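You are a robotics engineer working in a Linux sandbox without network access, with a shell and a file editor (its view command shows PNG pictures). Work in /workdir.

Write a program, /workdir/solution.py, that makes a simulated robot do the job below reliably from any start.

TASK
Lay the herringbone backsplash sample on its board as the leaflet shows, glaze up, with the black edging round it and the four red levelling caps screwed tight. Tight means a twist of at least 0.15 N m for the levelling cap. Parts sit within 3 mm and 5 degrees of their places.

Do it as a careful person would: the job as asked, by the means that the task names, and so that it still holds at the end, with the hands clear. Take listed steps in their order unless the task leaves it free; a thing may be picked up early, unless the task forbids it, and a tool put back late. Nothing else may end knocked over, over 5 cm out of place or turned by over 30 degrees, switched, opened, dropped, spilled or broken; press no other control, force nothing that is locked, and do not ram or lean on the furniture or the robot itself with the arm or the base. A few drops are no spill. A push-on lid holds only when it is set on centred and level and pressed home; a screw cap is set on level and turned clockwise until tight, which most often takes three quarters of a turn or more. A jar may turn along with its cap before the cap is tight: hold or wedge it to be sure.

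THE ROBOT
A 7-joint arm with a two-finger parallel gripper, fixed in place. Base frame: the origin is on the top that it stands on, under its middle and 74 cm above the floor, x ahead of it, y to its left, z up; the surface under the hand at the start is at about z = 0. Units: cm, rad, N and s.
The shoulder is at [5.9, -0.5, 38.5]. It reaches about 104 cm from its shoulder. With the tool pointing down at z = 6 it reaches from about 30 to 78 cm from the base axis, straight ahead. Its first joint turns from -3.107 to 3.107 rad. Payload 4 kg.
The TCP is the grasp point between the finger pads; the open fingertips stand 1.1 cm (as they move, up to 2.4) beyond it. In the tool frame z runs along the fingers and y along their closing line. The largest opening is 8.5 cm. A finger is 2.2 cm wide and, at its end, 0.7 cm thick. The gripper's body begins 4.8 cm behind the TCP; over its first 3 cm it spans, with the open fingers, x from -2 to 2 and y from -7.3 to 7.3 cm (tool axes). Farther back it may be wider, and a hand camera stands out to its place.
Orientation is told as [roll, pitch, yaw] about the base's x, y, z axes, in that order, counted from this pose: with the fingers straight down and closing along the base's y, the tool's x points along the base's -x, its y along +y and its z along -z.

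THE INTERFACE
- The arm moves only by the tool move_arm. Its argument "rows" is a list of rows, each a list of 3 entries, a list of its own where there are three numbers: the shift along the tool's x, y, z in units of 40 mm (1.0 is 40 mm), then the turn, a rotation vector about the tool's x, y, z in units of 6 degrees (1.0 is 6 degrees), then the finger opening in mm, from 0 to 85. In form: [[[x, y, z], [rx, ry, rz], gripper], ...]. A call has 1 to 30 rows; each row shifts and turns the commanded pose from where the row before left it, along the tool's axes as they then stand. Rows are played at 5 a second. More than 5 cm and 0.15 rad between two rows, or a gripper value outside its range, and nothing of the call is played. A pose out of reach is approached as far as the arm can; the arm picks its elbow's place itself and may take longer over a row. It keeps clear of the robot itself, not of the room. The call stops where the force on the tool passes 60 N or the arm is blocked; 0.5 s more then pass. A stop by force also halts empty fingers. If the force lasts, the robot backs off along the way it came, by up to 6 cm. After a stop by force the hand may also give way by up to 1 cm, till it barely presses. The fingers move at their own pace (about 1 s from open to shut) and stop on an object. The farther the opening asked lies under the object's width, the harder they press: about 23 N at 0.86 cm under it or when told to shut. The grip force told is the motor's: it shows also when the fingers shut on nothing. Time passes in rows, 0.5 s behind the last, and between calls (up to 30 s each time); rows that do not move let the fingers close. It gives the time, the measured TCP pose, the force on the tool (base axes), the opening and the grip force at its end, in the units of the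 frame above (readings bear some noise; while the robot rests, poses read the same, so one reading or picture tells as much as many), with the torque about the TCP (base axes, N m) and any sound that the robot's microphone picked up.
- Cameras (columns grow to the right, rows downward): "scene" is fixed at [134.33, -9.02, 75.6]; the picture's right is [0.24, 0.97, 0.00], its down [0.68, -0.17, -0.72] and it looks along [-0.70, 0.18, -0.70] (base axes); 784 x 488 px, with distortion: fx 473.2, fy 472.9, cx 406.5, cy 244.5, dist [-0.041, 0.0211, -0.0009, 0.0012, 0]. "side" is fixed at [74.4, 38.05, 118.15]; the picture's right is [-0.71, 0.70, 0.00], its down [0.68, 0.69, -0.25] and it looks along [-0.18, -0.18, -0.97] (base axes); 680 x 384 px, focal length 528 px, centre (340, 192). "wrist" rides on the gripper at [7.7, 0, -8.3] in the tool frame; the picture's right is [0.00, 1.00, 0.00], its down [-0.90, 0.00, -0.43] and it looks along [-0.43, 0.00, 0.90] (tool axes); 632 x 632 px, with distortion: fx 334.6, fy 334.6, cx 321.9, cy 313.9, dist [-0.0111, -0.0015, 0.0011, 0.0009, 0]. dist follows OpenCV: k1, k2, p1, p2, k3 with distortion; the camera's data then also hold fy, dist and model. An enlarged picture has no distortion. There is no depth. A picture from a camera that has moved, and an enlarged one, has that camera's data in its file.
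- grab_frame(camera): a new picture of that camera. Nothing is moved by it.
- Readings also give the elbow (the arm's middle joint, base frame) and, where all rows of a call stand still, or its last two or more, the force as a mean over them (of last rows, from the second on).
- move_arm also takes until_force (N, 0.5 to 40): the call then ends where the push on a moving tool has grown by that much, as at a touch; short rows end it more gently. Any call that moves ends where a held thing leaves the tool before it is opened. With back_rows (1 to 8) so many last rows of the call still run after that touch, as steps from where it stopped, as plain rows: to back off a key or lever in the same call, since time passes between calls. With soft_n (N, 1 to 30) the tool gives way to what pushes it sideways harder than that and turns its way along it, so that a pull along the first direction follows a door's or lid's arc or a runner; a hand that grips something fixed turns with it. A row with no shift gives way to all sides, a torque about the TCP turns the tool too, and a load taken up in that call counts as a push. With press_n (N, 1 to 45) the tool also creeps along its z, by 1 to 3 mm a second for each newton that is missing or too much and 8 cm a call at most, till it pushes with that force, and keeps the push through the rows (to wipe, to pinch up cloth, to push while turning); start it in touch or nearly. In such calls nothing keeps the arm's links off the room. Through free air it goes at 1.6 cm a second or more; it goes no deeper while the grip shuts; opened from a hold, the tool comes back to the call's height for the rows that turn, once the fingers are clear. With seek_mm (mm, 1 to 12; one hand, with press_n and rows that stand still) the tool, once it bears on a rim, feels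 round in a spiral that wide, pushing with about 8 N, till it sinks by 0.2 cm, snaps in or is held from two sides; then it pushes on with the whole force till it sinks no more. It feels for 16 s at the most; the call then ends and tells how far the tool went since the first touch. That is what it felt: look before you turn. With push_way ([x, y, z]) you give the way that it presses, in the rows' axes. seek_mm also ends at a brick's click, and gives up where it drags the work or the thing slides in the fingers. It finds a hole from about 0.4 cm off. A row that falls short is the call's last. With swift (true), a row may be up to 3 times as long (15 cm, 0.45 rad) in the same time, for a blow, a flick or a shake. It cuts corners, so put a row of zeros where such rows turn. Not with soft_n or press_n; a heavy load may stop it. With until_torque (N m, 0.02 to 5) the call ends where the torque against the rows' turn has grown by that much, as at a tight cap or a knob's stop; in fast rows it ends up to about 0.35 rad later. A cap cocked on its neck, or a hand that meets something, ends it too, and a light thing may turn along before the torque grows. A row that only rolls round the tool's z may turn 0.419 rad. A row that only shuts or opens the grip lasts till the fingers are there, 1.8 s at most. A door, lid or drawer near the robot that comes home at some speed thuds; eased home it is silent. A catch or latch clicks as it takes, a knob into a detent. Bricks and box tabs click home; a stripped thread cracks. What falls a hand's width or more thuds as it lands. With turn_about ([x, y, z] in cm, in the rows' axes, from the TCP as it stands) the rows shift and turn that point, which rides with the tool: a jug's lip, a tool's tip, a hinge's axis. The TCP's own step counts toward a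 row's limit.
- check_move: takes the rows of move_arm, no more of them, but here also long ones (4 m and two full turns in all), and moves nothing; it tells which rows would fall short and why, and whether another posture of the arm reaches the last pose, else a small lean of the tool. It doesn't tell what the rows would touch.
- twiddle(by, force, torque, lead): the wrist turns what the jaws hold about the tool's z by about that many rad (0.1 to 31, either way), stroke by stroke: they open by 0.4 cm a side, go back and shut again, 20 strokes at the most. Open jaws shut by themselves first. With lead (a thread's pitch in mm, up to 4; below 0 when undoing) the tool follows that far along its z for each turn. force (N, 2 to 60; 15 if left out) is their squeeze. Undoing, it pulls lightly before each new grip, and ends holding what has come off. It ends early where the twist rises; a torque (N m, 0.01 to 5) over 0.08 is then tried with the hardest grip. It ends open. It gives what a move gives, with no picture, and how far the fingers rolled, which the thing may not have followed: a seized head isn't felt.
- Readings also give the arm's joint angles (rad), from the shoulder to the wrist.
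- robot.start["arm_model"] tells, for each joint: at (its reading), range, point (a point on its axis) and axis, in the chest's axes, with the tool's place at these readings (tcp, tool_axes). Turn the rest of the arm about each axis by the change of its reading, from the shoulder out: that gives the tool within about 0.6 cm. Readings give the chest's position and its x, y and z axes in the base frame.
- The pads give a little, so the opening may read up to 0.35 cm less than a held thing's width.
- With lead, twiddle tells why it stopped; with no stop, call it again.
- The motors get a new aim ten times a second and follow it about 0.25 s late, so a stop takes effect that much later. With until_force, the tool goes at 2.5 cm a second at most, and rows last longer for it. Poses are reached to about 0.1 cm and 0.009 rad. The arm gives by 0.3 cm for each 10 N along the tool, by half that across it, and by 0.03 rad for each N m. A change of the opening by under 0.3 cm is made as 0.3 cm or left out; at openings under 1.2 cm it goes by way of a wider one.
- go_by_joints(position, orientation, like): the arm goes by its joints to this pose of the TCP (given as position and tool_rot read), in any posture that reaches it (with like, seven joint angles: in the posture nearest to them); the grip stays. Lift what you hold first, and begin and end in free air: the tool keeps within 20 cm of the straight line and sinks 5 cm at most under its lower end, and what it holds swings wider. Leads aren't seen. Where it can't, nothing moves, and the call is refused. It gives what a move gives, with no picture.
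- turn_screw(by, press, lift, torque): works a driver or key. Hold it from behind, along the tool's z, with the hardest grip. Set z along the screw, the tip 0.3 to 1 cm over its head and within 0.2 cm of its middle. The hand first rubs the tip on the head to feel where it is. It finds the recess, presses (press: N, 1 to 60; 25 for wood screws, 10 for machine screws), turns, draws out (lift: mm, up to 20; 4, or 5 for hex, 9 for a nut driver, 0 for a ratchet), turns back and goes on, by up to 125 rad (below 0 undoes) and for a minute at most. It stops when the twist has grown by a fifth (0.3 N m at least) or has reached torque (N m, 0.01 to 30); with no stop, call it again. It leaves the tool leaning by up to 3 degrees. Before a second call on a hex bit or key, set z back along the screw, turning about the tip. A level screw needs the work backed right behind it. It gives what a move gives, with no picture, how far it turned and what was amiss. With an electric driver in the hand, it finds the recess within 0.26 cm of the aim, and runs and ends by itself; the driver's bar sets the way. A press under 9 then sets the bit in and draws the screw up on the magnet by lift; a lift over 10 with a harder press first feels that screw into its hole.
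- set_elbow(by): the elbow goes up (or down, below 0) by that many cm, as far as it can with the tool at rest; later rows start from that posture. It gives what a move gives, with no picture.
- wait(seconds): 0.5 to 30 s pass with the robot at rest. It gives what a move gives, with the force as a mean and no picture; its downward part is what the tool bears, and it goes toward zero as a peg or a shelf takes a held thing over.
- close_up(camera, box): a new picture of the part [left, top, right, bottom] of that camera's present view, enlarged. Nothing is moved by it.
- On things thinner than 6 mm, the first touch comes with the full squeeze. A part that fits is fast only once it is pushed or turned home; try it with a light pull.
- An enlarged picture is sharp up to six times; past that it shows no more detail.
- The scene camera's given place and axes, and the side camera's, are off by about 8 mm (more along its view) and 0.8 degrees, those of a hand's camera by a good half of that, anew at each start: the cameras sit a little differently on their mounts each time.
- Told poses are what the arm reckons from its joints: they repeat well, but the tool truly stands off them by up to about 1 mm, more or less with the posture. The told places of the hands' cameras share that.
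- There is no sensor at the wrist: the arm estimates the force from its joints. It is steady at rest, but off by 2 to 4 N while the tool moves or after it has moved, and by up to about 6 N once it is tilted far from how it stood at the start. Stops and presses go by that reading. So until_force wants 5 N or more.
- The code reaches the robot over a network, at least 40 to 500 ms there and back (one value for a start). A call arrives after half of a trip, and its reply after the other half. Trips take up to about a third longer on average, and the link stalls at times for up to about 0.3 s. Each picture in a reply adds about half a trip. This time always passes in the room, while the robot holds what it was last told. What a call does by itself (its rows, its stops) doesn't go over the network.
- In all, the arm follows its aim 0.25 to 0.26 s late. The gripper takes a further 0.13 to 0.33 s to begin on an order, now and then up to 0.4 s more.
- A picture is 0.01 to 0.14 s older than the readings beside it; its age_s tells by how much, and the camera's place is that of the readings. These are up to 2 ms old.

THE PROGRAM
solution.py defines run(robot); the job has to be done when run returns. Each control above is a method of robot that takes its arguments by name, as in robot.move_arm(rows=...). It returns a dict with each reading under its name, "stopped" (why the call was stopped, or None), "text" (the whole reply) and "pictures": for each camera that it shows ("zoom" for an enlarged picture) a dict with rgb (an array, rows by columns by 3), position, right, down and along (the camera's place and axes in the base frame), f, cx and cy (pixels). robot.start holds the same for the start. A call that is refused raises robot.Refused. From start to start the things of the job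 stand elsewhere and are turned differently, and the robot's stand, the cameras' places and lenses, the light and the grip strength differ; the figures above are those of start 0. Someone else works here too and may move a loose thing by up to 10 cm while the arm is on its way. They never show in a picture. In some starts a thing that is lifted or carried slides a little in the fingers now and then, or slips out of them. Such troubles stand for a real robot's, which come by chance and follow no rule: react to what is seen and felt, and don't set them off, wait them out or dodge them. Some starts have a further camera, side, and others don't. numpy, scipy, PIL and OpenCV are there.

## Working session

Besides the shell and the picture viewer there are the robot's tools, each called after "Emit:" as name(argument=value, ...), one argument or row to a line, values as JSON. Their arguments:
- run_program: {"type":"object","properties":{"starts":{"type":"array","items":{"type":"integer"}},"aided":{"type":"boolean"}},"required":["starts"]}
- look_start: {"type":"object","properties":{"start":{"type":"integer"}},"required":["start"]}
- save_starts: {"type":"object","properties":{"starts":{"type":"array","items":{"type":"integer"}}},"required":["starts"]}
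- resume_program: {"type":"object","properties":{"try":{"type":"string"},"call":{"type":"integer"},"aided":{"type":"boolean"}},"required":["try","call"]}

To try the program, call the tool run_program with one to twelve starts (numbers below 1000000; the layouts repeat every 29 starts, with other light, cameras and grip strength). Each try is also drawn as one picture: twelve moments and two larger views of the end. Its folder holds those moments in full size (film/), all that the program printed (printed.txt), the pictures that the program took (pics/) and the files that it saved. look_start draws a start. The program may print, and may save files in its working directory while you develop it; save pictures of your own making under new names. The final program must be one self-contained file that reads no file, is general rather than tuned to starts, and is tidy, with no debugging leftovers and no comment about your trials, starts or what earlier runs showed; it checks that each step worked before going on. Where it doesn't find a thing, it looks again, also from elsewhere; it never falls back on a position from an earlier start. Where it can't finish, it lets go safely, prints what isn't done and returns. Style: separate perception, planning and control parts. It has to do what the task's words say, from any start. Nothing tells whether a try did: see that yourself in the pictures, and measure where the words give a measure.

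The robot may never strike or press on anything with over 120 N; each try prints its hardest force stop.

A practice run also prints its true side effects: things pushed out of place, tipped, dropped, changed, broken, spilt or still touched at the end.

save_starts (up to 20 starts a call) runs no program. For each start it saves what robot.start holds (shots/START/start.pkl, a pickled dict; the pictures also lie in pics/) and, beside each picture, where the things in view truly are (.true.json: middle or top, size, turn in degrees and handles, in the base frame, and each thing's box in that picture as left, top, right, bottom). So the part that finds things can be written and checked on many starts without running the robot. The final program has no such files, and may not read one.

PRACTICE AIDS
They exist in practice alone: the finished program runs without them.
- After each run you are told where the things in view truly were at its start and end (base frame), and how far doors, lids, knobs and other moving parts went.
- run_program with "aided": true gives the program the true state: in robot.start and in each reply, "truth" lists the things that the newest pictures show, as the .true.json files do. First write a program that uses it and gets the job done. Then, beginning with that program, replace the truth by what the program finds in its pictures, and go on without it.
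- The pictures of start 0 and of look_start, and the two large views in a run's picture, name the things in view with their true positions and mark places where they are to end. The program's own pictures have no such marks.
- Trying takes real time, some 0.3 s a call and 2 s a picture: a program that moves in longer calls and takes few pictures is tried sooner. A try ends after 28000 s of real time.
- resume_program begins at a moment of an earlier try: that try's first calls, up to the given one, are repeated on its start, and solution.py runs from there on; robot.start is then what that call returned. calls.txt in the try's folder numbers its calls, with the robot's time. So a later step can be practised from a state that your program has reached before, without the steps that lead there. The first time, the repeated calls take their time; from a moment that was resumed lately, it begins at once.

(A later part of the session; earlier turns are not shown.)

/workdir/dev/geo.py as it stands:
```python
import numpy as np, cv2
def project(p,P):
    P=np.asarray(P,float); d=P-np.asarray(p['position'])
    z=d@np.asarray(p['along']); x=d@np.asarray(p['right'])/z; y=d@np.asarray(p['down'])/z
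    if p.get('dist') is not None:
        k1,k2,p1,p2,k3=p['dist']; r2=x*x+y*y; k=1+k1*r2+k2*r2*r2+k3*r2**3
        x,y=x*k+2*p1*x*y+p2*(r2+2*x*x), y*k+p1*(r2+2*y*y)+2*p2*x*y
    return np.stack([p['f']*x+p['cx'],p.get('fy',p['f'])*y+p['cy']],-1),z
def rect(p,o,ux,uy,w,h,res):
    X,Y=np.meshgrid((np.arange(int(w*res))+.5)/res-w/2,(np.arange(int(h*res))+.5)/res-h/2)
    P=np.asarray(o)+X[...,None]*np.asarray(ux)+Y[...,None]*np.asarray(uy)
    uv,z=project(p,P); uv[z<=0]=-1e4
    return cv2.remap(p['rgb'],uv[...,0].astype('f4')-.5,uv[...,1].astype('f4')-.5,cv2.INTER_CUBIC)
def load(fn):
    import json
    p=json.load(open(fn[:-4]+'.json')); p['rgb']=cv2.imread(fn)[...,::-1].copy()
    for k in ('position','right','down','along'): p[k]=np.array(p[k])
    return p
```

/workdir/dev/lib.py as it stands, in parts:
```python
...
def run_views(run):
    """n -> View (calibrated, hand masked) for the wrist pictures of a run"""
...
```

View /workdir/runs/060_start3062/film.png

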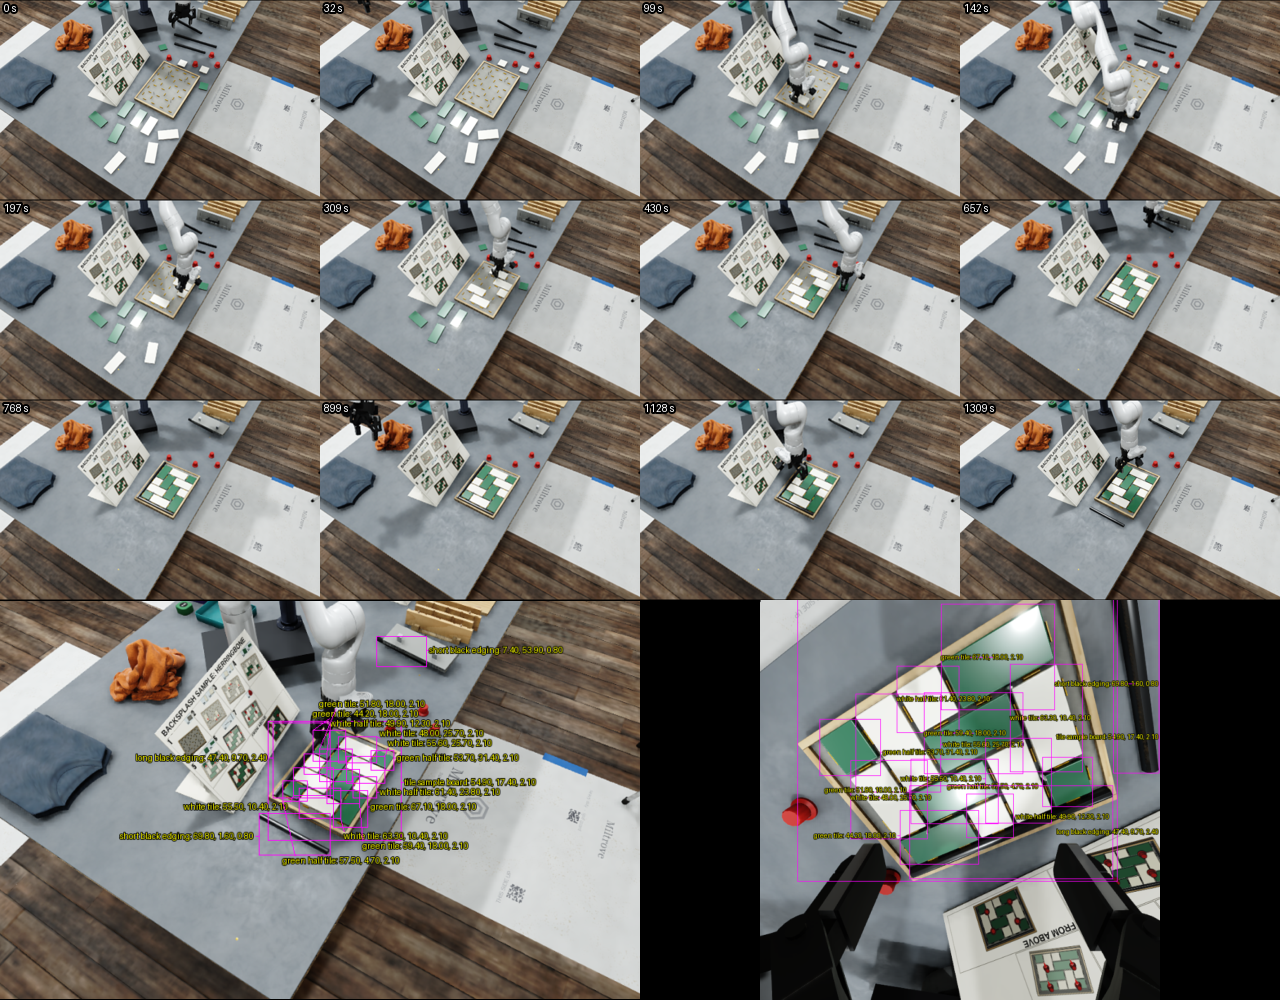

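```bash
cd /workdir && python3 - <<'EOF'
import cv2,numpy as np,glob,os
d='runs/060_start3062/'
L=open(d+'log.txt').read().splitlines()
idx=[i for i,l in enumerate(L) if '#33' in l or '#34' in l or '#35' in l or '#36' in l or '#37' in l]
print('\n'.join(l[:220] for l in L[idx[0]:idx[-1]+1][:60]))
print(open(d+'texts.txt').read()[:300])
EOF
sed -n 335,372p runs/060_start3062/calls.txt | tr '\n' ';'; cat dev/shim.py
```

```text
  #33 move_ t82 <74.18 3.02 11.59 h-0.76 p-0.01 r-0.01> F[-0.9, 1.5, -1.1] M-0.06 w8.51 q3 0.58 q7 -0.57  
  #34 set_e t84 <74.16 2.99 11.58 h-0.76 p-0.00 r-0.00> F[-0.6, 1.2, -0.5] M-0.03 w8.51 q3 0.16 q7 -0.73  
  #35 pic wrist w8.51
  > update  view35
 = measure -> True 
 = next_move  -> LAY white tile(75.44 1.87 -0.00|136.8) hold<0.00 0.00 2.39 h-3.14 p-0.00 r0.00> o6.3 -> (63.25 10.31 1.60|-135.1) c1.4 
 > carry  LAY white tile(75.44 1.87 -0.00|136.8) hold<0.00 0.00 2.39 h-3.14 p-0.00 r0.00> o6.3 -> (63.25 10.31 1.60|-135.1) c1.4
  > pick  LAY white tile(75.44 1.87 -0.00|136.8) hold<0.00 0.00 2.39 h-3.14 p-0.00 r0.00> o6.3 -> (63.25 10.31 1.60|-135.1) c1.4
   #36 move_ t86 <75.64 1.95 7.77 h-0.75 p-0.00 r-0.00> F[1.2, -0.9, -0.3] M0.00 w8.51 q3 0.16 q7 -0.72  
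   #37 wait t88 <75.44 1.88 7.48 h-0.75 p-0.00 r-0.00> F[0.9, -0.1, -1.9] M0.07 w8.51 q3 0.16 q7 -0.72  
   #38 move_ t90 <75.43 1.88 7.47 h-0.75 p-0.00 r-0.00> F[0.9, -0.1, -1.9] M0.07 w6.33 q3 0.16 q7 -0.72  
   #39 move_ t92 <75.46 1.87 2.44 h-0.75 p-0.00 r-0.00> F[-0.1, 1.1, -0.8] M0.13 w6.33 q3 0.16 q7 -0.72  
   #40 move_ t94 <75.46 1.87 2.45 h-0.75 p-0.00 r-0.00> F[-0.5, 1.1, 0.1] M0.17 w4.88 q3 0.16 q7 -0.72  
  > hover  LAY white tile(75.44 1.87 -0.00|136.8) hold<0.00 0.00 2.39 h-3.14 p-0.00 r0.00> o6.3 -> (63.25 10.31 1.60|-135.1) c1.4
   #41 move_ t96 <75.47 1.89 7.61 h-0.75 p-0.00 r-0.00> F[-0.2, 2.0, -4.2] M-0.07 w4.88 q3 0.16 q7 -0.72  
   #42 move_ t99 <63.50 10.11 7.58 h0.78 p-0.00 r0.00> F[1.4, 1.4, -2.2] M-0.05 w4.88 q3 -0.17 q7 0.47  
   #43 pic wrist w4.88
   = fit_held view43 white tile (63.45 10.06 5.13|-135.3 lean0.006) -> (63.45 10.06 5.13|-135.3 lean0.006) 
    = fit_board view43 (55.60 17.99 -0.00|134.9) 0.500 -> Fit(55.59 18.00 -0.00|134.9) s1.00/0.25 
   = board_is_at  -> True 
  > set_down  LAY white tile(75.44 1.87 -0.00|136.8) hold<0.00 0.00 2.39 h-3.14 p-0.00 r0.00> o6.3 -> (63.25 10.31 1.60|-135.1) c1.4
   #44 move_ t101 <63.51 10.18 7.22 h0.79 p0.01 r-0.00> F[1.9, 1.3, -1.3] M0.11 w4.88 q3 -0.17 q7 0.48  
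   #45 move_ t103 <63.23 10.39 4.77 h0.79 p0.01 r-0.00> F[-1.0, 2.3, -1.2] M0.14 w4.88 q3 -0.16 q7 0.47  
   #46 move_ t105 <63.24 10.39 4.80 h0.79 p0.01 r-0.00> F[-0.9, 2.2, -0.2] M0.14 w5.73 q3 -0.16 q7 0.47  
  > check  white tile(63.25 10.31 1.60|-135.1) white tile at (-10.8, 0.0) on the board
   > touch  white tile(63.25 10.31 1.60|-135.1) white tile at (-10.8, 0.0) on the board 0.000
    #47 move_ t106 <63.22 10.34 7.58 h0.79 p0.01 r-0.00> F[-0.7, 0.3, -1.9] M-0.06 w5.73 q3 -0.17 q7 0.47  
    #48 move_ t107 <63.19 10.35 7.51 h0.79 p0.01 r-0.00> F[-0.7, 0.3, -1.8] M-0.06 w5.73 q3 -0.17 q7 0.47  
    #49 move_ t109 <63.26 10.33 7.54 h0.79 p0.01 r-0.00> F[-0.8, 0.3, -1.1] M0.02 w2.44 q3 -0.17 q7 0.47  
    #50 move_ t112 <63.27 10.35 4.97 h0.79 p0.01 r0.00> F[-0.6, 0.6, -0.1] M0.13 w2.44 q3 -0.16 q7 0.47 stopped in row 11: the force on the tool changed by as much as was asked; the commanded pose now lies on the r 
   = touch -> -0.013 
> lay  white tile at (5.4, -5.4) on the board
 = next_move  -> SLIDE white tile(82.66 9.99 0.00|80.7) hold<0.13 -0.45 3.61 h-1.28 p0.25 r-0.00> o1.6 -> (75.16 5.49 0.00|80.7) c28.7 [1.5s]
 > measure  white tile(82.66 9.99 0.00|80.7) <83.13 10.05 3.61 h0.13 p0.25 r0.00>
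  #51 move_ t115 <63.29 10.39 7.52 h0.79 p0.01 r-0.00> F[1.2, 2.3, -2.9] M-0.06 w2.44 q3 -0.17 q7 0.47  
  #52 move_ t117 <78.44 9.48 10.92 h0.13 p0.25 r-0.00> F[-0.2, -0.3, -2.7] M0.15 w2.44 q3 -0.01 q7 -0.02  
  #53 move_ t119 <78.41 9.49 10.91 h0.13 p0.25 r-0.00> F[0.0, -0.4, -2.9] M0.09 w8.51 q3 -0.01 q7 -0.02  
  #54 pic wrist w8.51
  > update  view54
 = measure -> True 
 = next_move  -> SLIDE white tile(82.63 9.91 -0.00|80.7) hold<0.13 -0.45 3.61 h-1.28 p0.25 r-0.00> o1.6 -> (75.13 5.41 0.00|65.7) c30.8 [1.6s]
 > slide  SLIDE white tile(82.63 9.91 -0.00|80.7) hold<0.13 -0.45 3.61 h-1.28 p0.25 r-0.00> o1.6 -> (75.13 5.41 0.00|65.7) c30.8
  #55 move_ t123 <83.05 9.98 7.69 h0.13 p0.25 r-0.00> F[-1.1, 1.4, 0.5] M0.07 w8.51 q3 -0.01 q7 -0.01  
  #56 move_ t125 <83.07 9.95 7.72 h0.13 p0.25 r-0.00> F[-0.8, 1.4, -0.2] M0.03 w1.63 q3 -0.01 q7 -0.01  
  #57 move_ t128 <83.15 9.99 3.58 h0.13 p0.25 r-0.00> F[1.3, 0.5, -0.8] M0.15 w1.63 q3 -0.01 q7 -0.01 stopped in row 12: the force on the tool changed by as much as was asked; the commanded pose now lies on the r 
  #58 move_ t131 <76.05 5.47 3.56 h-0.12 p0.26 r0.00> F[4.8, 1.7, 5.2] M0.01 w1.63 q3 0.08 q7 -0.23  
 = next_move  -> LAY white tile(75.13 5.41 0.00|65.7) hold<2.10 0.00 2.39 h0.00 p-0.00 r0.00> o6.3 -> (55.57 25.53 1.60|44.9) c4.5 
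 > measure  white tile(75.13 5.41 0.00|65.7) <75.99 7.33 2.39 h1.15 p-0.00 r0.00>
  #59 move_ t133 <75.62 5.26 6.95 h-0.13 p0.25 r0.00> F[-1.2, -0.2, -1.2] M0.04 w1.63 q3 0.08 q7 -0.23  
  #60 wait t135 <75.63 5.26 6.95 h-0.13 p0.25 r0.00> F[-1.0, 0.2, -0.7] M0.04 w1.63 q3 0.08 q7 -0.23  
  #61 move_ t138 <74.43 3.93 11.72 h1.15 p-0.00 r0.00> F[1.6, 2.0, -2.3] M-0.05 w1.63 q3 -0.25 q7 0.99  
  #62 move_ t140 <74.43 3.90 11.65 h1.15 p-0.00 r0.00> F[1.9, 1.9, -2.3] M-0.06 w8.51 q3 -0.25 q7 0.99  
  #63 pic wrist w8.51
  > update  view63
     moved (75.13 5.41 0.00|65.7) white tile(76.23 5.56 -0.00|57.4)
 = measure -> True 
 = next_move  -> LAY white tile(76.23 5.56 -0.00|57.4) hold<2.10 0.00 2.39 h0.00 p-0.00 r0.00> o6.3 -> (55.57 25.53 1.60|44.9) c4.4 
 > carry  LAY white tile(76.23 5.56 -0.00|57.4) hold<2.10 0.00 2.39 h0.00 p-0.00 r0.00> o6.3 -> (55.57 25.53 1.60|44.9) c4.4
  > pick  LAY white tile(76.23 5.56 -0.00|57.4) hold<2.10 0.00 2.39 h0.00 p-0.00 r0.00> o6.3 -> (55.57 25.53 1.60|44.9) c4.4
   #64 move_ t142 <77.38 7.43 7.55 h1.00 p-0.00 r-0.00> F[-0.3, 1.4, -2.3] M-0.02 w8.51 q3 -0.21 q7 0.84  
#2 time: 9.2
position: [15.87, 36.77, 42.02]
tool_rot: [0.0, 0.195, -1.827]
contact_force: [-0.6, 1.6, -0.8]
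moment: [-0.12, 0.12, -0.02]
gripper_width: 8.51
gripper_force: 0.1
joint angles: [1.152, 0.045, -0.161, 1.789, 0.009, 1.112, 0.0]
elbow: [7.22, 1.41, 80.49]
chest position: [-0.02, 0.01, 38.
335 637.1 s move_arm;336 638.3 s move_arm;337 643.3 s move_arm;338 645.1 s wait;339 648.1 s move_arm;340 648.4 s grab_frame;341 650.1 s move_arm;342 652.1 s move_arm;343 655.1 s move_arm;344 656.6 s move_arm;345 658.0 s move_arm;346 659.7 s move_arm;347 661.1 s move_arm;348 663.1 s move_arm;349 663.4 s grab_frame;350 666.2 s move_arm;351 668.2 s set_elbow;352 668.5 s grab_frame;353 672.1 s move_arm;354 672.4 s grab_frame;355 674.7 s move_arm;356 675.0 s grab_frame;357 676.7 s move_arm;358 678.6 s wait;359 680.4 s move_arm;360 681.9 s move_arm;361 683.6 s move_arm;362 685.6 s move_arm;363 685.9 s grab_frame;364 687.7 s move_arm;365 689.7 s move_arm;366 691.3 s move_arm;367 693.5 s move_arm;368 695.5 s move_arm;369 695.8 s grab_frame;370 698.9 s move_arm;371 699.2 s grab_frame;372 704.4 s move_arm;# ---- dev shim
import time as _t, os as _os, pickle as _pk, sys as _sys
_log=open('log.txt','w'); _n=[0]; _depth=[0]; _truth=[None]
def _f(v):
    if isinstance(v,Frame):
        if v.axes[2,2]<0:
            c=coordinates(v); return '<%.2f %.2f %.2f h%.2f p%.2f r%.2f>'%tuple(c)
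        return '(%.2f %.2f %.2f|%.1f%s)'%(*v.origin,np.degrees(v.angle),' lean%.3f'%v.lean if v.lean>.002 else '')
    if isinstance(v,Part): return v.kind.name+_f(v.frame)+'*'*int(v.astray)
    if isinstance(v,Kind): return v.name
    if isinstance(v,Fit): return 'Fit%s s%.2f/%.2f'%(_f(v.frame),v.support,v.sighted)
    if isinstance(v,Move): return '%s %s hold%s o%.1f -> %s c%.1f'%('SLIDE' if v.track else 'NUDGE' if v.nudges else 'LAY' if v.place else 'SHIFT',_f(v.part),_f(v.hold),v.opening,_f(v.goal),v.cost)
    if isinstance(v,View): return 'view%s'%getattr(v,'n','')
    if isinstance(v,(float,np.floating)): return '%.3f'%v
    if isinstance(v,np.ndarray): return str(v.round(3).tolist()) if v.size<10 else 'arr'
    if isinstance(v,(list,tuple)): return '['+', '.join(map(_f,v))+']' if len(v)<8 else '[%d]'%len(v)
    if isinstance(v,(Job,Arm,Planner)): return ''
    return str(v)[:150]
def _say(*a): print(' '*_depth[0]+' '.join(a),file=_log,flush=True)
def _wrap(owner,name,args=True,enter=True,only=None):
    g=globals(); fn=g[name] if owner is None else getattr(owner,name)
    def w(*a,**k):
        if only and _sys._getframe(1).f_code.co_name not in only: return fn(*a,**k)
        txt=name+' '+(' '.join(map(_f,a)) if args else '')
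        if enter: _say('>',txt)
        _depth[0]+=1; t=_t.process_time()
        try: r=fn(*a,**k)
        except Hindered as e:
            _depth[0]-=1; _say('!',name,str(e)[:200]); raise
        except Exception as e:
            import traceback; _depth[0]-=1; _say('!',name,'EXC',repr(e)[:200]); print(traceback.format_exc(),file=_texts,flush=True); raise
        _depth[0]-=1; t=_t.process_time()-t
        if r is not None or not enter: _say('=',name if enter else txt,'->',_f(r),'[%.1fs]'%t if t>1 else '')
        return r
    if owner is None: g[name]=w
    else: setattr(owner,name,w)
_do0=Arm._do
def _do(self,control,**k):
    _n[0]+=1; r=_do0(self,control,**k)
    if 'truth' in r and r.get('pictures'):
        tr=r['truth']; tr=tr['things'] if isinstance(tr,dict) else tr
        near=[t for t in tr if np.linalg.norm(np.array(t['centre'][:2])-self.pose.origin[:2])<9]
        _say('  truth',*['%s %s y%s t%s;'%(t['name'],t['centre'],t['yaw'],t.get('tilt')) for t in near])
    if control=='close_up': _say('#%d zoom'%_n[0],str(k['box'])); return r
    if control=='grab_frame': _say('#%d pic %s w%.2f'%(_n[0],k['camera'],self.width))
    else: _say('#%d'%_n[0],control[:5],'t%.0f'%r['time'],_f(self.pose),'F%s'%r['contact_force'],'M%.2f w%.2f'%(r['moment'][2],r['gripper_width']),'q3 %.2f q7 %.2f'%(r['joint angles'][2],r['joint angles'][6]),(r.get('stopped') or '')[:110],str(r.get('sound') or r.get('sounds') or ''))
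    if control!='grab_frame' and (control!='move_arm' or r.get('stopped')): print('#%d'%_n[0],r['text'],file=_texts,flush=True)
    return r
Arm._do=_do; _texts=open('texts.txt','w')
_look0=Arm.look
def _look(self):
    v=_look0(self); v.n=_n[0]; return v
Arm.look=_look
for _m in [m for m in vars(Job) if m[0]!='_' and m not in ('travel','look_at','look_at_part','look','look_at_board','without_load','lift','over_goal','act','work','attempt','undone','high_pose')]: _wrap(Job,_m,args=_m not in ('take_stock','calibrate'))
_wrap(None,'fit_held',enter=False); _wrap(Planner,'next_move',args=False,enter=False); _wrap(Arm,'twist',enter=False)
for _m in ('find_board','find_leaflet','calibrate','find_stray','board_is_at'): _wrap(None,_m,args=False,enter=False)
_jobs=[m for m in vars(Job) if m!='update']+['board_is_at','is_in_place']
_wrap(None,'is_in_place',enter=False)
for _m in ('fit_part','fit_board','fit_resting'): _wrap(None,_m,enter=False,only=_jobs)
_er=edging_roll
def edging_roll(views,part):
    _pk.dump(dict(views=[{k:(vars(x) if isinstance(x,Frame) else x.astype(np.uint8) if k=='rgb' else x) for k,x in vars(v).items()} for v in views],frame=vars(part.frame),length=part.kind.length),open('roll%d.pkl'%_n[0],'wb'))
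    return _er(views,part)
_ts=Job.take_stock
def _take(self,views):
    _ts(self,views)
    for p in self.scene.loose: _say('   ',_f(p),'%.2f'%p.score)
    _pk.dump(dict(board=vars(self.scene.board),leaflet=vars(self.scene.leaflet),loose=[(p.kind.name,vars(p.frame)) for p in self.scene.loose],error=self.arm.camera_error,views=[v.n for v in views]),open('stock%d.pkl'%_n[0],'wb'))
Job.take_stock=_take
_up=Job.update
def _update(self,view):
    before={p:(p.kind,p.frame) for p in self.scene.loose}; _up(self,view)
    for p in self.scene.loose:
        if p not in before: _say('   new',_f(p),'%.2f'%p.score)
        elif np.linalg.norm(p.frame.origin-before[p][1].origin)>.3 or p.kind is not before[p][0]: _say('   moved',_f(before[p][1]),_f(p))
    for p in before:
        if p not in self.scene.loose: _say('   gone',_f(p))
Job.update=_update
if _os.path.exists('/workdir/dev/extra.py'): exec(open('/workdir/dev/extra.py').read())
```

```bash
cd /workdir && awk '/#340 /,/#372 /' runs/060_start3062/log.txt | cut -c1-200 | grep -v "fit_\|> update"; cat dev/lib.py | head -60; grep -n "pic wrist" runs/060_start3062/log.txt | awk '{print $2}' | tr '\n' ' ' | cut -c1-600; ls runs/060_start3062/pics/*_wrist.png | xargs -n1 basename | sort -n | cut -d_ -f1 | tr '\n' ' ' | cut -c1-500
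```

```text
  #340 pic wrist w8.51
 = measure -> True 
 = next_move  -> LAY short edging(6.71 45.81 0.00|34.1) hold<0.00 0.00 2.77 h0.00 p-0.00 r0.00> o2.8 -> (45.24 28.05 1.60|44.8) c1.3 
 > carry  LAY short edging(6.71 45.81 0.00|34.1) hold<0.00 0.00 2.77 h0.00 p-0.00 r0.00> o2.8 -> (45.24 28.05 1.60|44.8) c1.3
  > pick  LAY short edging(6.71 45.81 0.00|34.1) hold<0.00 0.00 2.77 h0.00 p-0.00 r0.00> o2.8 -> (45.24 28.05 1.60|44.8) c1.3
   #341 move_ t650 <6.71 45.83 7.78 h0.59 p-0.00 r-0.01> F[-0.4, 2.2, -0.8] M0.05 w8.51 q3 -0.16 q7 -1.18  
   #342 move_ t652 <6.71 45.81 7.83 h0.59 p-0.00 r-0.00> F[-0.3, 2.1, -1.0] M0.05 w2.81 q3 -0.16 q7 -1.18  
   #343 move_ t655 <6.74 45.78 2.74 h0.60 p-0.00 r-0.01> F[2.2, 0.7, -0.3] M0.17 w2.81 q3 -0.13 q7 -1.19  
   #344 move_ t657 <6.75 45.77 2.76 h0.60 p-0.00 r-0.01> F[2.2, 0.7, -0.3] M0.17 w0.00 q3 -0.13 q7 -1.19  
   #345 move_ t658 <6.75 45.77 2.75 h0.60 p-0.00 r-0.01> F[2.2, 0.8, -0.3] M0.17 w2.81 q3 -0.13 q7 -1.19  
  ! pick the part did not lie between the fingers as it should
 ! carry the part did not lie between the fingers as it should
 = next_move  -> LAY short edging(6.71 45.81 0.00|34.1) hold<0.00 0.00 2.77 h0.00 p-0.00 r0.00> o2.8 -> (45.24 28.05 1.60|44.8) c3.8 
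 > measure  short edging(6.71 45.81 0.00|34.1) <6.71 45.81 2.77 h0.59 p-0.00 r0.00>
  #346 move_ t660 <6.71 45.78 7.50 h0.59 p-0.00 r-0.00> F[0.3, 1.7, -1.0] M-0.09 w2.81 q3 -0.15 q7 -1.18  
  #347 move_ t661 <6.77 45.90 17.75 h0.59 p-0.00 r-0.00> F[0.5, 1.5, -2.2] M-0.07 w2.81 q3 -0.24 q7 -1.15  
  #348 move_ t663 <6.77 45.93 17.78 h0.60 p-0.00 r-0.00> F[0.4, 1.4, -1.9] M-0.07 w8.51 q3 -0.24 q7 -1.15  
  #349 pic wrist w8.51
  #350 move_ t666 <6.73 47.45 22.60 h1.60 p0.00 r-0.00> F[1.2, 0.7, -1.9] M-0.05 w8.51 q3 -0.53 q7 -0.30  
  #351 set_e t668 <6.71 47.44 22.61 h1.59 p0.00 r-0.00> F[1.1, 0.7, -1.3] M-0.07 w8.51 q3 -0.09 q7 -0.02  
  #352 pic wrist w8.51
     new short edging(7.18 53.99 -0.00|35.2) 0.80
  #353 move_ t672 <13.01 46.35 37.36 h0.09 p-0.00 r-0.00> F[0.4, 2.6, -1.9] M0.00 w8.51 q3 0.12 q7 -1.28  
  #354 pic wrist w8.51
     moved (7.18 53.99 -0.00|35.2) short edging(7.63 54.10 -0.00|34.0)
 = measure -> False 
 = next_move  -> LAY short edging(7.63 54.10 -0.00|34.0) hold<0.00 0.00 2.77 h0.00 p-0.00 r0.00> o2.8 -> (45.24 28.05 1.60|44.8) c29.2 
 > measure  short edging(7.63 54.10 -0.00|34.0) <7.63 54.10 2.77 h0.59 p0.00 r0.00>
  #355 move_ t675 <7.69 54.08 17.62 h0.59 p0.00 r-0.01> F[1.1, -0.1, -1.4] M0.00 w8.51 q3 -0.02 q7 -0.96  
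  #356 pic wrist w8.51
     moved (7.63 54.10 -0.00|34.0) short edging(7.37 53.84 -0.00|33.5)
 = measure -> True 
 = next_move  -> LAY short edging(7.37 53.84 -0.00|33.5) hold<0.00 0.00 2.77 h0.00 p-0.00 r0.00> o2.8 -> (45.24 28.05 1.60|44.8) c29.2 
 > carry  LAY short edging(7.37 53.84 -0.00|33.5) hold<0.00 0.00 2.77 h0.00 p-0.00 r0.00> o2.8 -> (45.24 28.05 1.60|44.8) c29.2
  > pick  LAY short edging(7.37 53.84 -0.00|33.5) hold<0.00 0.00 2.77 h0.00 p-0.00 r0.00> o2.8 -> (45.24 28.05 1.60|44.8) c29.2
   #357 move_ t677 <7.43 54.33 9.03 h0.59 p-0.00 r0.03> F[0.0, -1.0, 16.5] M0.28 w8.44 q3 -0.04 q7 -0.96  
   #358 wait t679 <7.61 54.28 8.64 h0.58 p-0.00 r0.02> F[2.0, 1.2, 13.1] M0.11 w8.28 q3 -0.03 q7 -0.96  
   #359 move_ t680 <7.38 53.86 7.95 h0.58 p-0.00 r0.00> F[0.0, 1.6, 0.1] M0.12 w2.97 q3 -0.02 q7 -0.98  
   #360 move_ t682 <7.33 53.81 7.44 h0.58 p-0.00 r0.00> F[-0.2, 0.1, 2.8] M-0.07 w2.99 q3 -0.02 q7 -0.97 stopped in row 3: the force on the tool changed by as much as was asked; the commanded pose now
  ! pick the fingers met something beside the part
 ! carry the fingers met something beside the part
 = next_move  -> LAY short edging(7.37 53.84 -0.00|33.5) hold<0.00 0.00 2.77 h0.00 p-0.00 r0.00> o2.8 -> (45.24 28.05 1.60|44.8) c31.7 
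 > measure  short edging(7.37 53.84 -0.00|33.5) <7.37 53.84 2.77 h0.59 p0.00 r0.00>
  #361 move_ t684 <7.38 53.87 17.64 h0.58 p-0.00 r0.00> F[-0.3, 1.5, -1.6] M-0.04 w2.83 q3 -0.02 q7 -0.97  
  #362 move_ t686 <7.38 53.87 17.56 h0.58 p-0.00 r-0.00> F[-0.3, 1.5, -1.8] M-0.03 w8.51 q3 -0.02 q7 -0.97  
  #363 pic wrist w8.51
 = measure -> True 
 = next_move  -> LAY short edging(7.27 53.85 -0.00|35.9) hold<0.00 0.00 2.77 h0.00 p-0.00 r0.00> o2.8 -> (45.24 28.05 1.60|44.8) c31.7 
 > carry  LAY short edging(7.27 53.85 -0.00|35.9) hold<0.00 0.00 2.77 h0.00 p-0.00 r0.00> o2.8 -> (45.24 28.05 1.60|44.8) c31.7
  > pick  LAY short edging(7.27 53.85 -0.00|35.9) hold<0.00 0.00 2.77 h0.00 p-0.00 r0.00> o2.8 -> (45.24 28.05 1.60|44.8) c31.7
   #364 move_ t688 <7.26 53.87 8.04 h0.63 p-0.00 r-0.00> F[-1.2, -0.3, 2.4] M0.21 w8.60 q3 -0.03 q7 -0.94  
   #365 move_ t690 <7.35 53.85 7.96 h0.63 p-0.00 r-0.01> F[-0.6, 0.3, 0.9] M0.11 w3.04 q3 -0.03 q7 -0.94  
   #366 move_ t691 <7.37 53.94 7.44 h0.63 p-0.00 r-0.00> F[0.9, 0.6, 1.2] M-0.20 w3.15 q3 -0.03 q7 -0.94 stopped in row 4: the force on the tool changed by as much as was asked; the commanded pose now
  ! pick the fingers met something beside the part
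 ! carry the fingers met something beside the part
 > trace  short edging(7.27 53.85 -0.00|35.9)* <7.37 53.94 7.44 h0.63 p-0.00 r-0.00>
  #367 move_ t694 <8.50 54.83 22.54 h0.63 p0.00 r0.00> F[1.7, 1.1, -2.7] M0.00 w3.13 q3 -0.04 q7 -0.92  
  #368 move_ t696 <8.51 54.82 22.51 h0.63 p0.00 r0.00> F[1.7, 1.1, -2.6] M0.00 w8.51 q3 -0.04 q7 -0.92  
  #369 pic wrist w8.51
  #370 move_ t699 <6.87 55.40 22.62 h1.83 p-0.00 r-0.01> F[0.9, 1.9, -1.4] M0.00 w8.51 q3 -0.35 q7 0.07  
  #371 pic wrist w8.51
  = find_stray  -> None 
  #372 move_ t704 <11.22 51.34 32.52 h-0.57 p-0.01 r-0.00> F[1.2, 1.1, -2.0] M-0.15 w8.51 q3 0.23 q7 -1.93  
import glob,sys,time
sys.path.insert(0,'/workdir/dev')
for _f in sorted(glob.glob('/workdir/src/*.py')): exec(compile(open(_f).read(),_f,'exec'))
import geo,truth
NAMES={'white tile':WHITE,'green tile':GREEN,'white half tile':WHITE_HALF,'green half tile':GREEN_HALF,'long black edging':LONG_EDGING,'short black edging':SHORT_EDGING}
def true_parts(s):
    out=[]
    for t in truth.things(s%29):
        if t['name'] in NAMES: out.append(Part(NAMES[t['name']],Frame.level(*t['centre'][:2],0,np.radians(t['yaw']))))
    return out
def true_board(s):
    t=[t for t in truth.things(s%29) if 'board' in t['name']][0]
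    return Frame.level(*t['centre'][:2],0,np.radians(t['yaw']))*Frame.level(*-RIM_MIDDLE)
def hand_view(p,opening=8.5):
    v=View(p)
    mount=Frame(np.column_stack([[0,1,0],[-.9029,0,-.4298],[-.4298,0,.9029]]),np.array([7.7,0,-8.35]))
    v.tool=v.told*mount.inverse()
    return v.without(*[v.tool(s) for s in hand_solids(opening)])
def fs(f): return '(%.2f %.2f %.2f | %.1f)'%(*f.origin,np.degrees(f.angle))
import pickle,re,os
def run_views(run):
    """n -> View (calibrated, hand masked) for the wrist pictures of a run"""
    d=f'/workdir/runs/{run}'; st=sorted(glob.glob(d+'/stock*.pkl')); err=pickle.load(open(st[0],'rb'))['error'] if st else np.zeros(6)
    calls=[(int(m[1]),float(m[2])) for m in re.finditer(r'#(\d+) pic wrist w([\d.]+)',open(d+'/log.txt').read())]
    files=[f for f in sorted(glob.glob(d+'/pics/*_wrist.png'),key=lambda f:int(os.path.basename(f).split('_')[0])) if not os.path.basename(f).startswith('000')]
    class Lazy(dict):
        def __missing__(self,n):
            i=[c[0] for c in calls].index(n); v=hand_view(geo.load(files[i]),calls[i][1]); v.camera=v.told.nudged(err); v.n=n; return v
    L=Lazy(); L.ns=[c[0] for c in calls]; L.widths=dict(calls); assert len(files)==len(calls),(len(files),len(calls)); return L
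def stock(run):
    s=pickle.load(open(sorted(glob.glob(f'/workdir/runs/{run}/stock*.pkl'),key=lambda f:int(re.findall(r'\d+',f)[-1]))[0],'rb'))
    K={k.name:k for k in (*TILES,LONG_EDGING,SHORT_EDGING,CAP)}
    return Frame(**s['board']),Frame(**s['leaflet']),[Part(K[n],Frame(**f)) for n,f in s['loose']],s
def draw_fit(view,kind,frame,size=300,pad=1.2):
    eye=frame.local(view.camera.origin); P=cap_outline(eye) if kind is CAP else box_outline(kind,eye)
    c=view.project(frame(part_corners(kind,pad)))[0]; lo,hi=c.min(0),c.max(0); z=size/(hi-lo).max()
    M=np.array([[z,0,-lo[0]*z],[0,z,-lo[1]*z]]); im=view.rgb*(0.6+0.4*(view.open[...,None]>0))
    im=cv2.warpAffine(im.astype(np.uint8)[...,::-1].copy(),M,(size,size),flags=cv2.INTER_CUBIC)
    for pts,_ in P:
        for u in view.project(frame(pts[[0,3,6]]))[0]: cv2.circle(im,tuple(np.rint((u-lo)*z).astype(int).tolist()),1,(255,0,255),-1)
    return im

def resumed_views(run,base):
    """n -> View for a resumed run (pictures aligned from the end)"""
    d=f'/workdir/runs/{run}'; err=stock(base)[3]['error']
    calls=[(int(m[1]),float(m[2])) for m in re.finditer(r'#(\d+) pic wrist w([\d.]+)',open(d+'/log.txt').read())]
    files=sorted(glob.glob(d+'/pics/*_wrist.png'),key=lambda f:int(os.path.basename(f).split('_')[0]))
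    out={}
    for (n,w),f in zip(calls[::-1],files[::-1]):
        v=hand_view(geo.load(f),w); v.camera=v.told.nudged(err); v.n=n; v.file=f; out[n]=v
    return out
#3 #5 #7 #9 #11 #13 #15 #17 #19 #22 #25 #27 #30 #32 #35 #43 #54 #63 #70 #81 #88 #99 #101 #110 #118 #129 #141 #148 #159 #166 #177 #179 #187 #198 #205 #216 #223 #234 #236 #243 #254 #261 #272 #279 #290 #292 #300 #303 #316 #323 #326 #340 #349 #352 #354 #356 #363 #369 #371 #373 #375 #377 #379 #381 #383 #385 #387 #389 #391 #393 #397 #399 #402 #406 #408 #410 #413 #415 #417 #419 #421 #423 #425 #427 #429 #431 #433 #435 #437 #439 #441 #443 #445 #447 #449 #451 #453 #455 #458 #460 #462 #465 #467 #469 #471 #473 #475 #477 #479 #481 #484 #486 #488 #490 #492 #494 #496 #498 #501 #503 #505 #507 #509 #511 #513 #
000 004 006 009 011 014 016 019 021 024 028 032 034 038 041 045 056 070 081 090 103 111 124 126 137 146 158 172 180 192 200 212 214 223 235 242 254 262 274 276 283 295 302 314 322 333 335 344 347 361 368 371 386 396 399 401 403 410 417 419 421 423 425 427 429 431 433 435 437 440 442 446 448 451 456 458 460 463 465 467 469 471 473 476 478 480 482 484 486 488 490 492 494 496 498 500 503 505 507 510 512 514 517 519 521 523 525 527 529 531 534 537 539 541 543 545 547 549 551 555 557 559 561 563 565 
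```

```bash
cd /workdir/dev && python3 - <<'EOF'
from lib import *
V=run_views('060_start3062')
ims=[]
for n in (340,349,352,356,363,369):
    im=V[n].rgb.astype(np.uint8)[...,::-1].copy(); im=cv2.resize(im,(480,480),interpolation=cv2.INTER_AREA); cv2.putText(im,str(n),(5,22),0,0.7,(0,255,255),2); ims.append(im)
cv2.imwrite('o.png',np.vstack([np.hstack(ims[:3]),np.hstack(ims[3:])]))
EOF
```

```text
(no output)
```

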